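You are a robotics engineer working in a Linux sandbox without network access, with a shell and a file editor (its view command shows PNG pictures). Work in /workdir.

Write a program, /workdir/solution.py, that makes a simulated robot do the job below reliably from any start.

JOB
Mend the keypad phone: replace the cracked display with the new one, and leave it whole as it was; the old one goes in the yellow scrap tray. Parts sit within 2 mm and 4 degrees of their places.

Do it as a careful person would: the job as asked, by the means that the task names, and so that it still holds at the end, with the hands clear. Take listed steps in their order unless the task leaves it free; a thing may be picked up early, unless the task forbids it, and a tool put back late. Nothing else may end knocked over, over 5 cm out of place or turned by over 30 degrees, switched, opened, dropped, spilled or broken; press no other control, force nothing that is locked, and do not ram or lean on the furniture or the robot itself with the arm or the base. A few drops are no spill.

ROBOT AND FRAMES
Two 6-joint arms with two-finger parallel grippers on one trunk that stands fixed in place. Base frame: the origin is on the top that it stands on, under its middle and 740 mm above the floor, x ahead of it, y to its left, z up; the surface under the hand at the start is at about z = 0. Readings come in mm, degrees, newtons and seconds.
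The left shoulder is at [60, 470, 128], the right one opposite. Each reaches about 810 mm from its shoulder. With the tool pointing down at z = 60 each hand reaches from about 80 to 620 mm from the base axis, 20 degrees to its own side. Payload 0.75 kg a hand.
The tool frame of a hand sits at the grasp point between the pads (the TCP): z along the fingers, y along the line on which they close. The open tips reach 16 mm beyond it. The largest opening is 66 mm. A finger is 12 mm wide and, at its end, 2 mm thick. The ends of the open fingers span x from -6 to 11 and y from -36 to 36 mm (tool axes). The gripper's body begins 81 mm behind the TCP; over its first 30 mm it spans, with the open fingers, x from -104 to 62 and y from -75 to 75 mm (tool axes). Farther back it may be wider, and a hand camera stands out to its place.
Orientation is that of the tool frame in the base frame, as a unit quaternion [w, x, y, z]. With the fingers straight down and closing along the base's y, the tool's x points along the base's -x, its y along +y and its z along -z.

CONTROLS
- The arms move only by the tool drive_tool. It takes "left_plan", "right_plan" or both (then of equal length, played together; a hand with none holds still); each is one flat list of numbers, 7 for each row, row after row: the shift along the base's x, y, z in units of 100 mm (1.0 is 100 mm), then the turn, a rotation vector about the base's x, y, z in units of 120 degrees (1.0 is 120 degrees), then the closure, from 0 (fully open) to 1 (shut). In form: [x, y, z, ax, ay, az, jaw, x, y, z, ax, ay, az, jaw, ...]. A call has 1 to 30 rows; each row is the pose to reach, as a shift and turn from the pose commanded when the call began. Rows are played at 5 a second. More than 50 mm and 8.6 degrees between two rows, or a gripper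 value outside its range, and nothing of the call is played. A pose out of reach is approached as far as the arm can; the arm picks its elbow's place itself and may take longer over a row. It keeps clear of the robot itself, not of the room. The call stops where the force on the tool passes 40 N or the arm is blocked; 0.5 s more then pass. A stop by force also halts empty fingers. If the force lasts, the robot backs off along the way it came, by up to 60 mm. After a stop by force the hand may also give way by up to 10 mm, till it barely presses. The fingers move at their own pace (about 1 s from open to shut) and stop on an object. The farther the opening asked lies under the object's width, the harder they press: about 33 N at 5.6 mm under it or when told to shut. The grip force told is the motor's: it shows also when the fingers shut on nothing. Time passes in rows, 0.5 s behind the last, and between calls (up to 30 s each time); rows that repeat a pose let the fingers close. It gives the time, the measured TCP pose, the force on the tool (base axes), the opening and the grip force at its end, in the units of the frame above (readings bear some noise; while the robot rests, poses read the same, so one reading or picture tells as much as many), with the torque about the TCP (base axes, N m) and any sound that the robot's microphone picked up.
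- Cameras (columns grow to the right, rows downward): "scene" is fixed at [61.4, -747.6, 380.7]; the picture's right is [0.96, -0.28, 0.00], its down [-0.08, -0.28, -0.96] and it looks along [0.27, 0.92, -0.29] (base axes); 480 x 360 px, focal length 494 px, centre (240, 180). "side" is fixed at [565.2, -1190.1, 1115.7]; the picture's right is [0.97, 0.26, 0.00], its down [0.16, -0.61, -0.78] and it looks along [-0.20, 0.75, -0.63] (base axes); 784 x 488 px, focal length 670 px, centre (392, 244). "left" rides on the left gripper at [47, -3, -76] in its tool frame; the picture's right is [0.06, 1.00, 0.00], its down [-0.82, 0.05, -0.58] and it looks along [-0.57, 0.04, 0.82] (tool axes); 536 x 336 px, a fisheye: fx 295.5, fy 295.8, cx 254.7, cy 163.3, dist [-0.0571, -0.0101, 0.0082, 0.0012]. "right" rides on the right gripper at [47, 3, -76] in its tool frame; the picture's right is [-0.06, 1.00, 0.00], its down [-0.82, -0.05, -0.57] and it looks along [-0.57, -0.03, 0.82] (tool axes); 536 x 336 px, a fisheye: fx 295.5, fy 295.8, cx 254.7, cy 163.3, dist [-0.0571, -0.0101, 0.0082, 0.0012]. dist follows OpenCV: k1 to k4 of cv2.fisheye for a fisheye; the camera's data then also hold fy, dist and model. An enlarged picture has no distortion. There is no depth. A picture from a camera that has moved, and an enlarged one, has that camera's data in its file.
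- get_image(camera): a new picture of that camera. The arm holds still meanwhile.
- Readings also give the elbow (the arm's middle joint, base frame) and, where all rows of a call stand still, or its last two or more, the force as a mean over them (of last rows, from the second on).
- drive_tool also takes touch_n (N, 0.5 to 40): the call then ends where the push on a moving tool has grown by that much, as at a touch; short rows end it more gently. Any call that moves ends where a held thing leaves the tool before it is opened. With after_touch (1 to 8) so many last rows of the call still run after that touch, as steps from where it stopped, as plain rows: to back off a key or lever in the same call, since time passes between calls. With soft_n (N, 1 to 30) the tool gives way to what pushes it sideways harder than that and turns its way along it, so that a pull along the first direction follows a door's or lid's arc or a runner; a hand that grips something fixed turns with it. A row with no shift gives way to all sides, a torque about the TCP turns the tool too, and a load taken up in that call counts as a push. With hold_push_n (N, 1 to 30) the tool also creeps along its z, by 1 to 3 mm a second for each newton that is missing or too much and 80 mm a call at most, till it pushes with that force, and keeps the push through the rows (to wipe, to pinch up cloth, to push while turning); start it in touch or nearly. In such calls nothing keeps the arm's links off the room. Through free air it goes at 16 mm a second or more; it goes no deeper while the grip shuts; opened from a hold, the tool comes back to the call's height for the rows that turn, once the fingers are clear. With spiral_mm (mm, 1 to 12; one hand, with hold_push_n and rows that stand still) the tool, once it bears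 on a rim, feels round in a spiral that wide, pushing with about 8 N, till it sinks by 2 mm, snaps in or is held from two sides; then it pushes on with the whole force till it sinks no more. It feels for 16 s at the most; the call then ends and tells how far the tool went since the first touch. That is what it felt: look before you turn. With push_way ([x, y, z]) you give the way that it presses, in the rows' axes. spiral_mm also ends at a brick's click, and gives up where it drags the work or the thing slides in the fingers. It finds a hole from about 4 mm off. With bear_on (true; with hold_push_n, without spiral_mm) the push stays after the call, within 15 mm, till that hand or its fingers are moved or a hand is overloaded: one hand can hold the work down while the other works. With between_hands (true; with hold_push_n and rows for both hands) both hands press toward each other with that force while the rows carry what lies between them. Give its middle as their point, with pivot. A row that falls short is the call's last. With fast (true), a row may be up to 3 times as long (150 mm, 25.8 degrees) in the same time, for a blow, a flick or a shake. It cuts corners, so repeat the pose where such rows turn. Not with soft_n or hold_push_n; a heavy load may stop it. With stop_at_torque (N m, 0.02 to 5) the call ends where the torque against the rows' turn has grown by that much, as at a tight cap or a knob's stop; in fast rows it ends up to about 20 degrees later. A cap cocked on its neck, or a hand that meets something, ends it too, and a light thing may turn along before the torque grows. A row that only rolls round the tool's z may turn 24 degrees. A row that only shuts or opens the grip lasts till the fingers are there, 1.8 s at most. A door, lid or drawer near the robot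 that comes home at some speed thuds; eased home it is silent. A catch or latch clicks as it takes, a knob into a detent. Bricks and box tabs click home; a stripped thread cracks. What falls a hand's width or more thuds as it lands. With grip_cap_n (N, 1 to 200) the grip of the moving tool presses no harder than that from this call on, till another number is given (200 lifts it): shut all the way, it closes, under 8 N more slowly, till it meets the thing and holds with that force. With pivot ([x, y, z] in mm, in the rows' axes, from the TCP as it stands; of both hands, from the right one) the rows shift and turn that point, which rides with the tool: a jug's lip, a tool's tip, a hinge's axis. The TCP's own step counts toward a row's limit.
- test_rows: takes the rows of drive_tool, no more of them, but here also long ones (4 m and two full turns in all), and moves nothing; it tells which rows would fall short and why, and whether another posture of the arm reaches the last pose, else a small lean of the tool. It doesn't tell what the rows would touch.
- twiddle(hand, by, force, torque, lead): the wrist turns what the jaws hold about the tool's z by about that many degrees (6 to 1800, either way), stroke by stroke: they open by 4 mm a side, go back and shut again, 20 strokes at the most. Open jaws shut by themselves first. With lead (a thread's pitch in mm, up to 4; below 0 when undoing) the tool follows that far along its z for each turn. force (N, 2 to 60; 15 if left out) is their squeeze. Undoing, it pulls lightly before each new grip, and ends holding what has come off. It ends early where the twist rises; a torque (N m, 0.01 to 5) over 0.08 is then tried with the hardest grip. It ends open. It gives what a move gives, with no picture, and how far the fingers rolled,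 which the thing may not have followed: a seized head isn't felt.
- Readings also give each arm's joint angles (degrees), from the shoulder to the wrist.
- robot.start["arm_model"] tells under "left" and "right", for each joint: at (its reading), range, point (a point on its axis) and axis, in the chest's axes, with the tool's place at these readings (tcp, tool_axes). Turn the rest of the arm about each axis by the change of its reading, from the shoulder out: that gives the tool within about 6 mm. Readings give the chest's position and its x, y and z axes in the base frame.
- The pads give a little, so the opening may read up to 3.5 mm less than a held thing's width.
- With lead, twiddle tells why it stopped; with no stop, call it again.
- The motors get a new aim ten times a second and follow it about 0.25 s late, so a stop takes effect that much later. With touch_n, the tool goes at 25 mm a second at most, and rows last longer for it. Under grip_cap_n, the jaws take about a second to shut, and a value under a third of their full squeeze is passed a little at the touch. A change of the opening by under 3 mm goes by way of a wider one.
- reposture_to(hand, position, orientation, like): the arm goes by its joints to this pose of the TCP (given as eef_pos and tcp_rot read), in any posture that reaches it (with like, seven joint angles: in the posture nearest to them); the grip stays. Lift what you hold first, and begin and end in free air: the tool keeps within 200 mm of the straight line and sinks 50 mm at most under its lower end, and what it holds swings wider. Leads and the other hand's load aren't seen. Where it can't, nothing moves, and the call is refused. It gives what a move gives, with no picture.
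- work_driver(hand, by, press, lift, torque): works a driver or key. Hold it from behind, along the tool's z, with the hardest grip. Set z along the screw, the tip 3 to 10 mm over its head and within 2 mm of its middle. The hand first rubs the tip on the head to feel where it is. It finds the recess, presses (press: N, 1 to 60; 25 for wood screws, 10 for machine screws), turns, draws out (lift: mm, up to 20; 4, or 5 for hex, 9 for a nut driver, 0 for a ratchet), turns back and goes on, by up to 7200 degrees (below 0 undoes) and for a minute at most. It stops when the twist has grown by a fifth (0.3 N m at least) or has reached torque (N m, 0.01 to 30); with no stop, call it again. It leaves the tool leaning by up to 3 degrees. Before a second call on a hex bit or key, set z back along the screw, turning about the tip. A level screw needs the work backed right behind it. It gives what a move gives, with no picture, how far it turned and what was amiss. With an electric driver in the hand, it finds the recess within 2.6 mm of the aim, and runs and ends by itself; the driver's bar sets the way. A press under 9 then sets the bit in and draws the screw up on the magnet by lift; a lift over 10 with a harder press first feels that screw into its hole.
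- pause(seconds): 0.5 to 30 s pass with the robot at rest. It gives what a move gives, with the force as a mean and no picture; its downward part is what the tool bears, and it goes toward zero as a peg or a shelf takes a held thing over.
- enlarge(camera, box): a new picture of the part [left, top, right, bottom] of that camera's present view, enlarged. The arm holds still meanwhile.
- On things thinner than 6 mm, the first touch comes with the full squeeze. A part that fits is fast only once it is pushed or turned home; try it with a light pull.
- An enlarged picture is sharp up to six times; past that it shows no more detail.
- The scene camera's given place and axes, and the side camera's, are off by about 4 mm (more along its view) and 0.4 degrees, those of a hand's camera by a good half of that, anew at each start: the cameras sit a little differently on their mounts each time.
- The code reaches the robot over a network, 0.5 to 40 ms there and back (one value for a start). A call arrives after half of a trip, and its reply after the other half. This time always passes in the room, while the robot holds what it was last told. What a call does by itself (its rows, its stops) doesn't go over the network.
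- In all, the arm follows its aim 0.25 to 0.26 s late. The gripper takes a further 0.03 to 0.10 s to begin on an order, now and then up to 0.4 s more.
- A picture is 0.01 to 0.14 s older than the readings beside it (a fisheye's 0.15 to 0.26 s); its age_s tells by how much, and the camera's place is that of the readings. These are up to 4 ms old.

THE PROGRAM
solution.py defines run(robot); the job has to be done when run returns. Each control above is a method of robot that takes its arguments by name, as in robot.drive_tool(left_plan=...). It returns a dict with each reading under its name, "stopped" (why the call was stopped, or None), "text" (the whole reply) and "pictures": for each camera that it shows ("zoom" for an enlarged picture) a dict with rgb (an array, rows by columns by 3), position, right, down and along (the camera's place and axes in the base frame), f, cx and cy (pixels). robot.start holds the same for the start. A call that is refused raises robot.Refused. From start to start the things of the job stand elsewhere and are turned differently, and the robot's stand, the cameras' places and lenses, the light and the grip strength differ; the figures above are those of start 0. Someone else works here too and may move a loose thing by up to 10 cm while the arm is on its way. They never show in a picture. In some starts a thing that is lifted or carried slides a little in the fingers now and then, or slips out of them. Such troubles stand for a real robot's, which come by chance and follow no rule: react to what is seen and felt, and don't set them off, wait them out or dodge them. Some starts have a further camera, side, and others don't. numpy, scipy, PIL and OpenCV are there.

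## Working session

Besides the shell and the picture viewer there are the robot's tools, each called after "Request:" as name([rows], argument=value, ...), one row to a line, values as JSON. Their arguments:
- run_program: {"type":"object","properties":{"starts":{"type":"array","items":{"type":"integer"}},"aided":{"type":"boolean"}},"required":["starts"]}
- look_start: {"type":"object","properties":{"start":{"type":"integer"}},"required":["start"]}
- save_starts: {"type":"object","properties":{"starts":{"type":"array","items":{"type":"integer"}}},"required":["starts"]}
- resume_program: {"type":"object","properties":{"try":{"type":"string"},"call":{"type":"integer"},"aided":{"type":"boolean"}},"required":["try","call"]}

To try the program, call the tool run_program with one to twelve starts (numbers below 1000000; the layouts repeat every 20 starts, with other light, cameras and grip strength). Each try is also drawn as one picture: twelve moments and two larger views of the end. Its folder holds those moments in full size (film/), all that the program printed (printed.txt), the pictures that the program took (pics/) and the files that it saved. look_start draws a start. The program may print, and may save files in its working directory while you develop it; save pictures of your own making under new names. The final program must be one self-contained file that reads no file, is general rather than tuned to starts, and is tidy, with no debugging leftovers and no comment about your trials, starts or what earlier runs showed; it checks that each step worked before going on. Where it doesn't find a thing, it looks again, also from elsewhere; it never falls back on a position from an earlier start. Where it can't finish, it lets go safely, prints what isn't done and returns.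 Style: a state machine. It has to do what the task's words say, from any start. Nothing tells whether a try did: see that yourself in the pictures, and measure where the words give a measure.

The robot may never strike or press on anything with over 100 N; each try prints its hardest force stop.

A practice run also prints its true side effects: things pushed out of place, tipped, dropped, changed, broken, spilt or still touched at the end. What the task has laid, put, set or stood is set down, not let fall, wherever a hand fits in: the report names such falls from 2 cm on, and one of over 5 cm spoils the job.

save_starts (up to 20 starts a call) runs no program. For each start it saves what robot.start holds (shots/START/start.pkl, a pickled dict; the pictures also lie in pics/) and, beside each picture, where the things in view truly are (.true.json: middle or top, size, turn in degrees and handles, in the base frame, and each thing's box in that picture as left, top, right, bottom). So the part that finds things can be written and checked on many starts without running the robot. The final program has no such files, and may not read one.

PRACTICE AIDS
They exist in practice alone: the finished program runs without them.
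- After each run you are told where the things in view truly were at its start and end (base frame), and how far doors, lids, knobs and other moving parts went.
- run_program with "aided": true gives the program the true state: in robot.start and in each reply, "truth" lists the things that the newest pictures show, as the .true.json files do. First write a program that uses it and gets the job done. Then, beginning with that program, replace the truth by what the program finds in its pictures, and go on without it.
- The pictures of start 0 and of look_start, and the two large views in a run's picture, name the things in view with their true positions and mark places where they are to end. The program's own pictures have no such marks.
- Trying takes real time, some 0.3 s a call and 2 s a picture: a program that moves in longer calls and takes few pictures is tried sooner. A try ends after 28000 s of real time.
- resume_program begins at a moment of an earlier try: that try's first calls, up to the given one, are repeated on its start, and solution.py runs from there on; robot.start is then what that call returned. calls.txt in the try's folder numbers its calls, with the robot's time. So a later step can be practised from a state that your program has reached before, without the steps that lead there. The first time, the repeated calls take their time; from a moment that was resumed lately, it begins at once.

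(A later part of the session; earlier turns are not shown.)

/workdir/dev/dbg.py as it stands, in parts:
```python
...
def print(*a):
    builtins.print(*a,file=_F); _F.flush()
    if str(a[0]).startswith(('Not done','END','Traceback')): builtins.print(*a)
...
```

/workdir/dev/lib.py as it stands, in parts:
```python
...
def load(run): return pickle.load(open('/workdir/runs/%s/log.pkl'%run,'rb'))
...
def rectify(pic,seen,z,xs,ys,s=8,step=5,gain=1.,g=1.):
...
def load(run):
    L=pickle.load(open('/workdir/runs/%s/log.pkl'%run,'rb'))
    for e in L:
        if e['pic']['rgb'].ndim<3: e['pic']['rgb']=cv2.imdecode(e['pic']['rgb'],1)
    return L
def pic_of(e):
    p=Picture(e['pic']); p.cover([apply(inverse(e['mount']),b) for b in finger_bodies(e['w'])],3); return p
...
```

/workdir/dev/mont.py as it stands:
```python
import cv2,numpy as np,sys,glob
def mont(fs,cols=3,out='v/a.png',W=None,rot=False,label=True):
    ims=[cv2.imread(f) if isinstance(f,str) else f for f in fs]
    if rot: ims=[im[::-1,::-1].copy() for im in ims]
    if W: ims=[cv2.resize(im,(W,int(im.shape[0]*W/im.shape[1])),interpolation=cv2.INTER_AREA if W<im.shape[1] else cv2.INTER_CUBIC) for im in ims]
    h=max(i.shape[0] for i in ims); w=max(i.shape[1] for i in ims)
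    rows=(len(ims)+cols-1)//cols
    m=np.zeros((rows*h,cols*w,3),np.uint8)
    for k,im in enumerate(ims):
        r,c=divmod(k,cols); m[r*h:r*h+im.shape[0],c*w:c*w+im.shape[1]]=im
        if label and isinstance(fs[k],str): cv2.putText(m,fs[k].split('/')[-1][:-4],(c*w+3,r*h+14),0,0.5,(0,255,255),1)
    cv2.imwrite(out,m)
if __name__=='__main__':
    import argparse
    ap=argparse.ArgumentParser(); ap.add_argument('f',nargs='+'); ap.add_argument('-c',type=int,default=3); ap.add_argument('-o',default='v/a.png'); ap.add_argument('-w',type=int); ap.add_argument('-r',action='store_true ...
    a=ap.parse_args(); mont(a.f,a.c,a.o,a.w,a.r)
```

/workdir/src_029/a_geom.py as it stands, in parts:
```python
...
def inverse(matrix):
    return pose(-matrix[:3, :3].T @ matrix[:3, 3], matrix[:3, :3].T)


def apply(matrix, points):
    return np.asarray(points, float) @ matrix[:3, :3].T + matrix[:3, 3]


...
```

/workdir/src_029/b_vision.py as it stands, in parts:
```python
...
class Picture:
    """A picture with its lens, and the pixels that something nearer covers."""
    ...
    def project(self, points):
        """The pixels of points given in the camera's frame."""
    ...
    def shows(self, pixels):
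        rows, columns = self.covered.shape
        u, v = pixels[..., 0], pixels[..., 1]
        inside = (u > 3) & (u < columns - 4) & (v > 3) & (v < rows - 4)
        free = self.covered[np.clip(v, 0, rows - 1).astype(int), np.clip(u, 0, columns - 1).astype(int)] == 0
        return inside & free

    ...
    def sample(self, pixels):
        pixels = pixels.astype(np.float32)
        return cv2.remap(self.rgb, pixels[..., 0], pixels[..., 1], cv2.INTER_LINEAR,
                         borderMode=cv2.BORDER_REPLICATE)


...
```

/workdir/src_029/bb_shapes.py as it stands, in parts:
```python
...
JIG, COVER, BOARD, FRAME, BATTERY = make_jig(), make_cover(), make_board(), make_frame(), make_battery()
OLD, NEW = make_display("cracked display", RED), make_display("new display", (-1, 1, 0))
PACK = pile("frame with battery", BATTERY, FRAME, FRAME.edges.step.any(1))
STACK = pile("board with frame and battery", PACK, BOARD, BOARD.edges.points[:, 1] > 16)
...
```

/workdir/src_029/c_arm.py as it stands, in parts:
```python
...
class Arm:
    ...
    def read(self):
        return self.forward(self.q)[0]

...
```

```bash
cd /workdir && cat dev/dbg.py && cat dev/lib.py && cat dev/sub.py dev/seg.sh dev/summ.py && ls dev runs | head -150
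```

```text
# ======== development hooks ========
import pickle, time, traceback
np.set_printoptions(precision=2, suppress=True, linewidth=200)
import builtins
_F=open('log.txt','w')
def print(*a):
    builtins.print(*a,file=_F); _F.flush()
    if str(a[0]).startswith(('Not done','END','Traceback')): builtins.print(*a)
LOG=[]; DEV=dict(reply=None,truth=None,job=None,t=0)
def pack(p):
    return dict(rgb=p.rgb.astype(np.uint8),f=p.focal[0],cx=p.centre[0]+.5,cy=p.centre[1]+.5,position=p.camera[:3,3],right=p.camera[:3,0],down=p.camera[:3,1],along=p.camera[:3,2])
def rel(m):
    J=DEV['job'].places.get(JIG,np.eye(4)); return offset(J,m)
_take=Arm.take
def take(self,reply):
    _take(self,reply); DEV['t']=reply['time_s']
    x=[l for l in reply.get('text','').split('\n') if l and not l.startswith(("stops so far",'left_','right_','time_s','chest','left joints','right joints'))]
    if x and reply is not self.robot.start: print('      >>',reply['time_s'],x)
Arm.take=take
_go=Arm.go
def go(self,*t,**o):
    DEV['q0']=self.q.copy(); r=_go(self,*t,**o)
    if self.side=='left' and VERBOSE:
        J=DEV['job'].places.get(JIG,np.eye(4))
        print('    go %.1f'%DEV['t'],apply(inverse(J),tip_of(t[-1])),'miss',gap(t[-1],self.tool),'F',self.force,'w',self.opening)
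    return r
Arm.go=go
_learn=Arm.learn; JLOG=[]
def learn(self,d):
    if self.side=='left': JLOG.append(np.r_[self.q,self.aim,d,self.friction.T.ravel(),DEV['q0']])
    _learn(self,d)
Arm.learn=learn
_photo=Arm.photo
def photo(self,view=NEAR_VIEW,fingers=True):
    p=_photo(self,view,fingers); job=DEV['job']; DEV.setdefault('given',[]).append((inverse(self.read)@p.camera)[:3,3])
    LOG.append(dict(pic=pack(p),mount=self.mount,w=self.opening,read=self.read,error=self.error.copy(),t=DEV['t'],state=DEV.get('state'),fits=[],truth=DEV['truth'],
        places={k.name:v.copy() for k,v in job.places.items()},held=job.bench.held and job.bench.held.name,in_hand=job.bench.in_hand))
    return p
Arm.photo=photo
_measure=Bench.measure
def measure(self,picture,shape,place,sigma,*a,**k):
    t=time.process_time(); r,p=_measure(self,picture,shape,place,sigma,*a,**k)
    LOG[-1]['fits'].append(dict(name=shape.name,seen=r.seen,prior=inverse(self.arm.camera)@place,edges=vars(self.visible(shape,shape.edges,place)),found=r.found,share=r.share))
    if VERBOSE: print('      #%d %s%s n%d s%.2f'%(len(LOG)-1,shape.name[:9],'*' if k else '',r.found,r.share),'at',rel(p))
    return r,p
Bench.measure=measure
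def show_truth():
    T=DEV['truth']
    if T:
        c=DEV['centre']; print('      T:','; '.join('%s %s y%g t%s'%(t['name'],[int(v) for v in np.array(t['centre'])-c],t['yaw']+90,t.get('tilt')) for t in T if t['name'] in ('cracked display','new display','battery cover','block battery','circuit board','battery frame','scrap tray')))
def wrap_state(name):
    f=getattr(Job,name)
    def g(self,*a):
        DEV['state']=name; n0=len(LOG)
        print('%s %s t=%.0f'%(name.upper(),(self.part.name+' '+self.purpose) if self.part else '',DEV['t']),'err',self.arm.error)
        try: return f(self,*a)
        finally:
            if name in ('check','pick','find_part') or (name=='plan' and len(LOG)>n0): show_truth()
    setattr(Job,name,g)
for _n in STATES: wrap_state(_n)
class Spy:
    def __init__(self,robot): self._r=robot
    def __getattr__(self,k): return getattr(self._r,k)
    def enlarge(self,**k):
        r=self._r.enlarge(**k); DEV['truth']=r.get('truth')
        if 'heard' in r.get('text',''): print('      >>',DEV['t'],['in picture '+r['text'].split('heard')[1][:20]])
        return r
    def drive_tool(self,**k):
        job=DEV['job']
        if DEV.get('drop') is not None and 'left_plan' in k:
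            rows=np.array(k['left_plan']).reshape(-1,7); n=DEV['drop']
            if n>=len(rows): DEV['drop']-=len(rows)
            else:
                DEV['drop']=None; DEV['drops']=DEV.get('drops',0)+1
                rows=np.r_[rows,np.repeat(rows[-1:],3,0)][:min(30,n+4)]; rows[n:n+2,6]=1-(job.part.width+5)/66
                self._r.drive_tool(left_plan=rows.ravel().tolist())
                r=dict(self._r.drive_tool(left_plan=[0,0,0,0,0,0,1]*6)); r['stopped']='dev drop'
                # resync the commanded pose with the aim kept by Arm
                DEV['resync']=moved(job.arm.forward(job.arm.aim)[0],rows[-1,:6]*([100]*3+[120]*3))
                print('      >>',DEV['t'],['DROP row %d'%n]); return r
        return self._r.drive_tool(**k)
_play=Arm.play
def play(self,*a,**k):
    r=_play(self,*a,**k)
    if DEV.get('resync') is not None: self.aim=self.joints_for(DEV.pop('resync'),self.q)[0]
    return r
Arm.play=play
_carry=Job.carry
def carry(self,goal):
    R=DEV['rng']
    if DEV.get('drops',0)<DROP and R.random()<(0.12 if self.part is COVER and self.purpose==ASIDE else 0.3 if self.part is OLD else 0.5):
        way=[self.places[self.part]]+self.way_to(goal); rows=[]
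        for a,b in zip(way,way[1:]):
            g=gap(level(a),b); n=int(max(size(g[:2]),4*abs(g[5]))/22)+1
            for t in np.arange(n)/n:
                p=self.bench.on_jig(moved(level(a),g*t)); rows.append(0.25 if abs(g[5])>30 else 1.0 if abs(p[0])<95 and abs(p[1])<110 else 0.3)
        DEV['arm_drop']=int(R.choice(len(rows),p=np.array(rows)/sum(rows)))
    try: return _carry(self,goal)
    finally: DEV['drop']=DEV['arm_drop']=None
Job.carry=carry
_cross=Job.cross
def cross(self,*a,**k):
    if DEV.get('arm_drop') is not None: DEV['drop']=DEV['arm_drop']; DEV['arm_drop']=None
    return _cross(self,*a,**k)
Job.cross=cross
_whole=Bench.is_whole
def is_whole(self,picture,shape,*a):
    r=_whole(self,picture,shape,*a)
    if shape.pieces: print('      whole',shape.name[:9],r)
    return r
Bench.is_whole=is_whole
def run(robot):
    DEV['rng']=np.random.default_rng(int(time.time()*1000)%2**31+int(abs(robot.start['left_eef_pos'][0])*10))
    c=[t['centre'] for t in robot.start.get('truth',[]) if t['name']=='front shell']
    DEV['centre']=np.array([c[0][0],c[0][1],0]) if c else np.zeros(3)
    job=DEV['job']=Job(Spy(robot))
    try: job.run()
    except Exception: print(traceback.format_exc())
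    finally:
        for e in LOG: e['pic']['rgb']=cv2.imencode('.png',e['pic']['rgb'])[1]
        pickle.dump(LOG,open('log.pkl','wb')); np.save('joints.npy',np.array(JLOG))
    print('END t=%.0f steps left %d, pictures %d'%(DEV['t'],len(job.to_fit)+(not job.scrapped),len(LOG)))
import sys,os,pickle
for _f in ('a_geom','b_vision','bb_shapes','c_arm','d_bench','e_job'): exec(open('/workdir/src/%s.py'%_f).read())
np.set_printoptions(precision=2, suppress=True, linewidth=200)
sys.path.insert(0,'/workdir/dev')
from mont import mont
def load(run): return pickle.load(open('/workdir/runs/%s/log.pkl'%run,'rb'))
def bgr(e): return np.ascontiguousarray(e['pic']['rgb'][:,:,::-1])
def overlay(picture,items,name=None,s=1):
    im=np.ascontiguousarray(np.clip(picture.rgb[:,:,::-1],0,255).astype(np.uint8))
    im=cv2.resize(im,None,fx=s,fy=s,interpolation=cv2.INTER_CUBIC)
    for edges,seen in items:
        if not len(edges.points): continue
        pts,pix,nor=trace(picture,edges,seen); vis=picture.shows(pix); d,g=find_steps(picture,pix,nor,edges.step,2)
        for (x,y),v,dd,gg in zip(pix,vis,d,g):
            if v: cv2.circle(im,(int(((x+.5)*s-.5)*16),int(((y+.5)*s-.5)*16)),20,(0,255,0) if abs(dd)<.8 and gg>1.5 else (255,0,255),-1,cv2.LINE_AA,4)
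    if name: cv2.imwrite(name,im)
    return im
def plot(series,w=520,h=400,title=''):
    im=np.full((h,w,3),255,np.uint8)
    X=np.concatenate([np.asarray(s[0],float) for s in series]); Y=np.concatenate([np.asarray(s[1],float) for s in series])
    x0,x1,y0,y1=X.min(),X.max(),Y.min(),Y.max(); 
    if x1==x0:x1+=1
    if y1==y0:y1+=1
    f=lambda x,y:(int(45+(x-x0)/(x1-x0)*(w-55)),int(h-22-(y-y0)/(y1-y0)*(h-42)))
    def ticks(a,b):
        s=10**np.floor(np.log10((b-a)/2)); s*=[1,2,5][min(2,int((b-a)/s/8))] if (b-a)/s>8 else 1 if (b-a)/s>4 else .5
        return np.arange(np.ceil(a/s),np.floor(b/s)+1)*s
    for t in ticks(x0,x1): cv2.line(im,f(t,y0),f(t,y1),(225,)*3); cv2.putText(im,'%g'%round(t,4),(f(t,y0)[0]-10,h-6),0,.38,(0,0,0))
    for t in ticks(y0,y1): cv2.line(im,f(x0,t),f(x1,t),(225,)*3); cv2.putText(im,'%g'%round(t,4),(2,f(x0,t)[1]+4),0,.38,(0,0,0))
    cols=[(200,0,0),(0,0,220),(0,150,0),(160,0,160),(0,140,200),(120,120,0),(0,0,0)]
    for k,s in enumerate(series):
        p=[f(x,y) for x,y in zip(s[0],s[1])]
        if len(s)<3:
            for a,b in zip(p,p[1:]): cv2.line(im,a,b,cols[k%7],1,cv2.LINE_AA)
        for a in p: cv2.circle(im,a,2,cols[k%7],-1)
    cv2.putText(im,title,(50,14),0,.5,(0,0,0)); return im
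def rectify(pic,seen,z,xs,ys,s=8,step=5,gain=1.,g=1.):
    X,Y=np.meshgrid(np.arange(xs[0],xs[1],1/s),np.arange(ys[1],ys[0],-1/s))
    pix=pic.project(apply(seen,np.stack([X,Y,0*X+z],-1)))
    im=np.clip(pic.sample(pix)[:,:,::-1]*gain/255,0,1)**g
    im=np.ascontiguousarray((im*255).astype(np.uint8)); o=im.copy()
    for x in range(int(np.ceil(xs[0]/step))*step,xs[1],step):
        u=int((x-xs[0])*s); cv2.line(o,(u,0),(u,im.shape[0]),(0,255,255),1); 
    for y in range(int(np.ceil(ys[0]/step))*step,ys[1],step):
        v=int((ys[1]-y)*s); cv2.line(o,(0,v),(im.shape[1],v),(0,255,255),1)
    im=cv2.addWeighted(im,.78,o,.22,0)
    for x in range(int(np.ceil(xs[0]/step/2))*step*2,xs[1],step*2): cv2.putText(im,str(x),(int((x-xs[0])*s)-8,12),0,.4,(0,255,255))
    for y in range(int(np.ceil(ys[0]/step/2))*step*2,ys[1],step*2): cv2.putText(im,str(y),(2,int((ys[1]-y)*s)+4),0,.4,(0,255,255))
    return im
def load(run):
    L=pickle.load(open('/workdir/runs/%s/log.pkl'%run,'rb'))
    for e in L:
        if e['pic']['rgb'].ndim<3: e['pic']['rgb']=cv2.imdecode(e['pic']['rgb'],1)
    return L
def pic_of(e):
    p=Picture(e['pic']); p.cover([apply(inverse(e['mount']),b) for b in finger_bodies(e['w'])],3); return p
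def show(e,fits=None,s=1,label=''):
    F=e['fits'] if fits is None else [e['fits'][k] for k in fits]
    im=overlay(pic_of(e),[(Edges(**f['edges']),f['seen']) for f in F],s=s)
    cv2.putText(im,label,(4,16),0,.55,(0,255,255),1); return im
def sheet(run,idx,cols=3,W=None,fits=None,s=1):
    L=load(run); mont([show(L[i],fits,s,'#%d'%i) for i in idx],cols,W=W)
import json
def file_pic(run,k):
    d=json.load(open('/workdir/runs/%s/pics/%s_zoom.json'%(run,k))); d['rgb']=cv2.imread('/workdir/runs/%s/pics/%s_zoom.png'%(run,k))[:,:,::-1]
    return Picture(d)
def best(e,name=None):
    F=[(f['found'],i) for i,f in enumerate(e['fits']) if f['name']!='jig' and (name is None or f['name']==name)]
    return [max(F)[1]] if F else []
def bsheet(items,cols=3,W=500):
    ims=[];C={}
    for run,i in items:
        L=C.setdefault(run,None) or load(run); C[run]=L; e=L[i]; b=best(e)
        ims.append(show(e,b,1,'%s #%d %s'%(run[4:],i,'%s n%d s%.2f'%(e['fits'][b[0]]['name'][:12],e['fits'][b[0]]['found'],e['fits'][b[0]]['share']) if b else '')))
    mont(ims,cols,W=W)
def sub(f,a,b):
    f='/workdir/src/'+f if not f.startswith(('dev','/')) else f
    s=open(f).read(); assert s.count(a)==1,(f,a,s.count(a)); open(f,'w').write(s.replace(a,b))
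#!/bin/bash
# seg.sh run t0 t1 : compact log between two times
python - "$@" <<'P'
import sys,re
run,t0,t1=sys.argv[1],float(sys.argv[2]),float(sys.argv[3]); t=0
for l in open('/workdir/runs/%s/log.txt'%run):
    m=re.search(r'(?:go |t=|>> )(\d+\.?\d*)',l)
    if m: t=float(m[1])
    if t0<=t<=t1 and 'stops so far: 1\']' not in l and not re.search(r'#\d+ jig',l):
        l=re.sub(r' err \[.*','',l.rstrip()); l=re.sub(r'(-?\d+\.\d+|-?\d+\.)(?=[ \]])',lambda m:'%.1f'%float(m[0]),l); l=re.sub(r' +',' ',l).replace('[ ','[').replace(' ]',']').replace('-0.0','0').replace('.0 ',' ').replace('.0]',']')
        print(l[:210])
P
import sys,glob,re
for d in sorted(glob.glob('/workdir/runs/%s_start*'%sys.argv[1]),key=lambda s:int(s.split('start')[1])):
    T=open(d+'/log.txt').read().split('\n'); out=[]; st=None; n=0
    for l in T:
        m=re.match(r'([A-Z_]+) (.*) t=(\d+)',l)
        if m and m[1]!='END':
            if st in('FIT_IN',): out[-1]+='(%d)'%n
            st=m[1]; n=0
            if st in ('PICK','DRAG','FIT_IN','PRESS','DOUBT','GIVE_UP'): out.append({'PICK':'| %s>%s@%s'%({'battery cover':'cov','board with frame and battery':'stack','cracked display':'old','new display':'new','frame with battery':'pack','circuit board':'board','battery frame':'frame'}.get(m[2][:-6].strip() if m[2][-1]!='e' or m[2][-2]=='d' else m[2][:-5],m[2][:4]),m[2].split()[-1][0],m[3])}.get(st,st.lower()))
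        elif l.startswith('    go'): n+=1
        elif l.startswith(('Setback','Traceback','END','The hand')) or 'Error' in l: out.append('**'+l.replace('Setback: the ','').replace('board with frame and battery','stack')+'**')
        elif '>>' in l: out.append('<'+re.sub(r"heard: |[\[\]']|stopped in row \d+ \(left hand\): |; the commanded.*","",l.split(None,2)[2])+'>')
    print(d.split('/')[-1],' '.join(out))
dev:
an1.py
an2.py
an3.py
an4.py
ba.py
ba1.py
ba2.py
ba3.py
ba_run.py
base0.py
dbg.py
ev1.py
exp1.py
exp2.py
exp3.py
inhand.py
lib.py
mont.py
play.py
sag.py
seg.sh
sub.py
summ.py
vis0.py

runs:
002_start9
003_start0
004_start0
005_start0
006_start0
007_start0
007_start1
007_start11
007_start15
007_start16
007_start2
007_start3
007_start4
007_start7
007_start8
008_start0
009_start0
010_start0
011_start0
012_start0
013_start0
014_start0
015_start0
016_start0
017_start0
018_start0
019_start0
020_start0
020_start1
020_start2
020_start3
020_start4
020_start5
020_start6
020_start7
021_start0
021_start1
021_start10
021_start12
021_start13
021_start15
021_start18
021_start3
021_start5
021_start7
021_start8
021_start9
022_start4
022_start8
023_start4
023_start8
024_start0
024_start1
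025_start22
025_start23
025_start27
025_start31
025_start34
025_start35
025_start37
025_start39
025_start46
025_start54
026_start35
026_start39
027_start22
027_start39
027_start41
027_start44
027_start45
027_start48
027_start50
027_start52
027_start54
027_start57
028_start0
028_start1
028_start3
028_start48
028_start7
028_start8
029_start0
029_start1
029_start48
029_start7
030_start10
030_start2
030_start4
030_start5
030_start6
030_start9
031_start11
031_start12
031_start13
031_start15
031_start16
031_start18
031_start22
031_start23
```

```bash
cd /workdir && cat > /tmp/r.py <<'E'
exec(open('dev/lib.py').read())
import glob
S={s.name:s for s in (JIG,COVER,BOARD,FRAME,BATTERY,OLD,NEW,PACK,STACK)}
got={}
for d in sorted(glob.glob('runs/03[01]_*'))+sorted(glob.glob('runs/029_*')):
    L=load(d[5:])
    for i,e in enumerate(L):
        for f in e['fits']:
            if f['name'] in S and f['share']>0.85 and f['found']>40: got.setdefault(f['name'],[]).append((f['found'],d[5:],i,e,f))
ims=[]
for n in ('battery','battery frame','circuit board','frame with battery','board with frame and battery','cracked display','new display','battery cover'):
    g=sorted(got.get(n,[]),key=lambda t:-t[0]); print(n,len(g),[(t[0],t[1],t[2]) for t in g[:2]])
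    if g:
        _,r,i,e,f=g[0]; s=S[n]
        im=rectify(Picture(e['pic']),f['seen'],{'circuit board':1.2,'battery frame':2}.get(n,s.high[2]),(-30,30),(-60,60),5,10)
        cv2.putText(im,n[:20],(4,590),0,.5,(0,255,255),1); ims.append(im)
cv2.imwrite('v/a.png',np.hstack(ims[:5]))
E
python /tmp/r.py
```

```text
battery 413 [(122, '030_start5', 22), (122, '030_start5', 22)]
battery frame 5 [(143, '031_start13', 94), (143, '031_start13', 94)]
circuit board 91 [(257, '030_start5', 33), (257, '030_start5', 33)]
frame with battery 54 [(154, '030_start5', 32), (154, '030_start5', 61)]
board with frame and battery 255 [(300, '031_start16', 23), (300, '031_start16', 44)]
cracked display 159 [(161, '030_start10', 20), (161, '030_start10', 21)]
new display 363 [(161, '030_start10', 38), (161, '030_start10', 44)]
battery cover 308 [(181, '030_start2', 12), (181, '030_start2', 14)]
```

View /workdir/v/a.png

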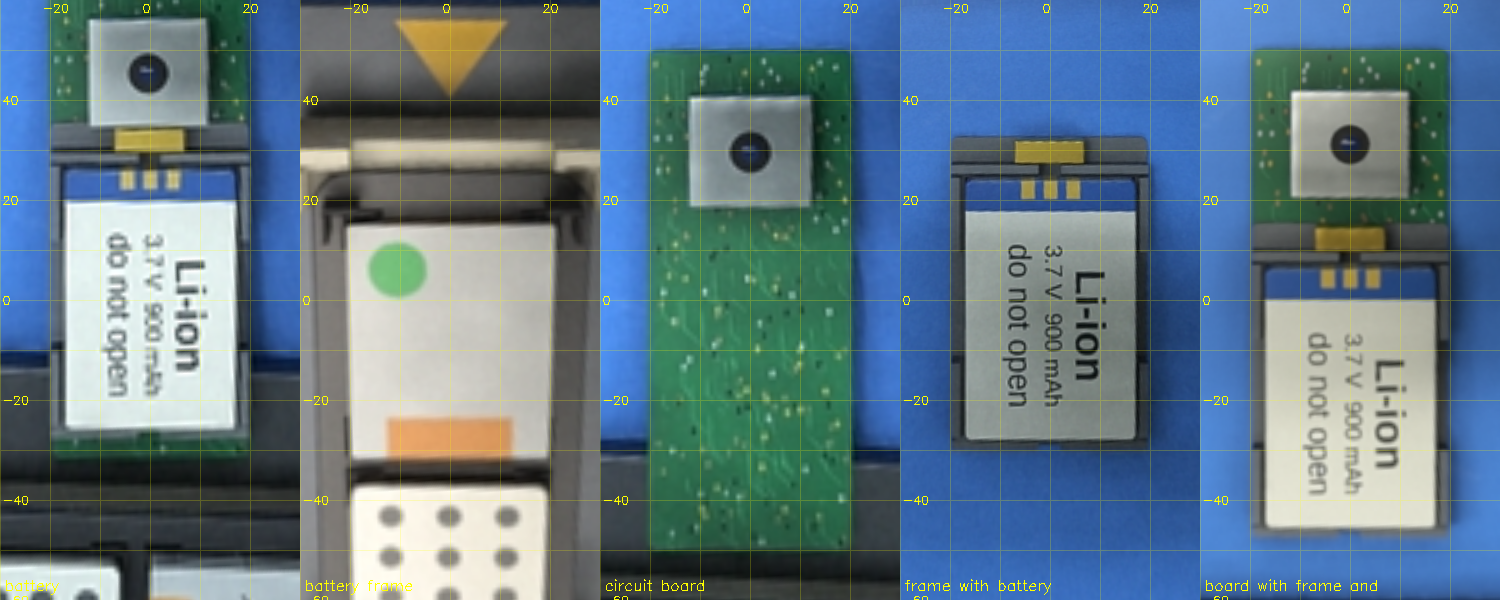

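```bash
cd /workdir && cat > /tmp/r.py <<'E'
exec(open('dev/lib.py').read())
import glob
S={s.name:s for s in (JIG,COVER,BOARD,FRAME,BATTERY,OLD,NEW,PACK,STACK)}
bat={'band':[(x,23,5) for x in (-13,-9,9,13)],'cont':[(x,23.7,5) for x in (-4.5,0,4.5)],'label':[(x,y,5) for x in (-15,15) for y in (-20,0,16)]}
fr={'gold':[(x,29.4,4.4) for x in (-4,0,4)],'side':[(x,29.4,1.3) for x in (-16,-11,11,16)]}
bd={'green':[(x,y,1.2) for x in (-17,17) for y in (22,34,46)],'shield':[(x,y,6) for x in (-8,8) for y in (24,38)]}
ds={'dot':[(-9+x,14+y,4) for x in (-2,2) for y in (-2,2)],'tab':[(x,-18,4) for x in (-7,0,7)],'back':[(9,14,4),(9,0,4),(-9,0,4)]}
P={'cracked display':ds,'new display':ds,'battery cover':{'red':[(x,y,14) for x in (-15,15) for y in (-40,0,40)]},'jig':{'arrow':[(0,71,6.3),(-3,76,6.3),(3,76,6.3)],'plate':[(x,74,6.3) for x in (-25,25)]}}
st={}
for s,d in ((BATTERY,bat),(FRAME,fr),(BOARD,bd)):
    for k,v in d.items(): st[k]=apply(inverse(STACK.seat)@s.seat,v)
P[STACK.name]=st
R={}
for d in sorted(glob.glob('runs/02[5789]_*'))+sorted(glob.glob('runs/03[01]_*')):
    try: L=load(d[5:])
    except Exception: continue
    for i,e in enumerate(L):
        done=set()
        for f in e['fits'][::-1]:
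            if f['name'] in P and f['share']>0.9 and f['found']>60 and f['name'] not in done and (f['name']!='jig' or not e['held']):
                done.add(f['name']); p=pic_of(e)
                for k,v in P[f['name']].items():
                    pix=p.project(apply(f['seen'],v)); ok=p.shows(pix)
                    c=p.sample(pix[None])[0][ok]
                    if len(c): R.setdefault((f['name'][:8],k),[]).append(cv2.cvtColor(c[None]/255,cv2.COLOR_RGB2HSV)[0])
for k,v in R.items():
    v=np.concatenate(v); h=(v[:,0]+30)%360-30
    q=(0.5,3,50,97,99.5)
    print(k,len(v),'H',np.percentile(h,q).round(),'S',np.percentile(v[:,1],q),'V',np.percentile(v[:,2],q))
E
time python /tmp/r.py
```

```text
('jig', 'arrow') 1349 H [27. 34. 42. 47. 72.] S [0.04 0.5  0.74 0.84 0.87] V [0.37 0.4  0.55 0.82 0.93]
('jig', 'plate') 907 H [ -3.  20. 192. 233. 270.] S [0.01 0.01 0.06 0.23 0.28] V [0.17 0.19 0.24 0.5  0.59]
('battery ', 'red') 5511 H [-9. -3.  3. 12. 22.] S [0.13 0.21 0.63 0.8  0.9 ] V [0.24 0.27 0.54 0.88 0.99]
('board wi', 'band') 1448 H [215. 216. 220. 225. 239.] S [0.24 0.33 0.6  0.73 0.76] V [0.2  0.25 0.48 0.73 0.86]
('board wi', 'cont') 1086 H [32. 34. 43. 48. 50.] S [0.4  0.44 0.6  0.71 0.76] V [0.34 0.39 0.61 0.88 0.97]
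('board wi', 'label') 2172 H [  0.  26.  48. 172. 206.] S [0.   0.01 0.1  0.33 0.36] V [0.33 0.39 0.78 1.   1.  ]
('board wi', 'gold') 1073 H [34. 35. 45. 60. 66.] S [0.05 0.23 0.69 0.8  0.84] V [0.18 0.2  0.49 1.   1.  ]
('board wi', 'side') 1429 H [-18.  16. 127. 240. 300.] S [0.   0.01 0.06 0.28 0.32] V [0.12 0.13 0.29 0.47 0.53]
('board wi', 'green') 1531 H [ 79. 107. 139. 152. 156.] S [0.18 0.21 0.45 0.62 0.67] V [0.16 0.18 0.34 0.58 0.67]
('board wi', 'shield') 1085 H [  0.  19.  69. 214. 286.] S [0.   0.   0.06 0.3  0.33] V [0.24 0.26 0.53 1.   1.  ]
('cracked ', 'dot') 1456 H [-1. -0.  3.  5.  6.] S [0.51 0.54 0.63 0.72 0.76] V [0.47 0.51 0.66 0.88 0.93]
('cracked ', 'tab') 1092 H [23. 25. 27. 31. 31.] S [0.42 0.47 0.58 0.7  0.81] V [0.38 0.42 0.65 0.89 0.96]
('cracked ', 'back') 1092 H [ 22.  28.  44. 205. 217.] S [0.01 0.02 0.08 0.19 0.33] V [0.21 0.24 0.5  0.76 0.86]
('new disp', 'dot') 1827 H [104. 115. 128. 138. 140.] S [0.33 0.38 0.49 0.67 0.71] V [0.32 0.36 0.52 0.73 0.81]
('new disp', 'tab') 1377 H [22. 25. 28. 31. 32.] S [0.42 0.46 0.59 0.8  0.84] V [0.36 0.4  0.62 0.89 0.99]
('new disp', 'back') 1382 H [ 16.  28.  65. 208. 224.] S [0.01 0.02 0.07 0.16 0.29] V [0.23 0.26 0.5  0.84 0.95]
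real	0m39.281s
user	0m36.648s
sys	0m1.498s
```

```bash
cd /workdir && cat > /tmp/r.py <<'E'
exec(open('dev/lib.py').read())
ims=[]
for r in ('030_start2','030_start5','031_start15','031_start23'):
    L=load(r)
    for i,e in enumerate(L):
        F=[f for f in e['fits'] if f['name']=='new display' and f['share']>0.85]
        if F and not e['held']:
            im=rectify(Picture(e['pic']),F[-1]['seen'],-7,(-50,50),(-65,65),3.5,10); ims.append(im)
            print(r,i,[ (t['name'],t.get('centre'),t.get('size'),t.get('yaw')) for t in e['truth'] if 'display' in t['name'] or 'ped' in t['name'] or 'stand' in t['name']]); break
cv2.imwrite('v/a.png',np.hstack(ims))
E
python /tmp/r.py
```

```text
030_start2 38 [('new display', [283.0, 270.0, 14.0], [44.0, 35.0, 4.0], -90.0), ('cracked display', [419.0, 294.0, 6.0], [44.0, 35.0, 4.0], -90.0)]
030_start5 42 [('new display', [233.0, 170.0, 14.0], [44.0, 35.0, 4.0], -90.0), ('cracked display', [369.0, 193.0, 6.0], [44.0, 35.0, 4.0], -90.0)]
031_start15 27 [('new display', [233.0, 170.0, 14.0], [44.0, 35.0, 4.0], -90.0), ('cracked display', [339.0, 135.0, 6.0], [44.0, 35.0, 4.0], -90.0)]
031_start23 89 [('new display', [233.0, 270.0, 14.0], [44.0, 35.0, 4.0], -90.0), ('cracked display', [369.0, 293.0, 6.0], [44.0, 35.0, 4.0], -90.0)]
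```

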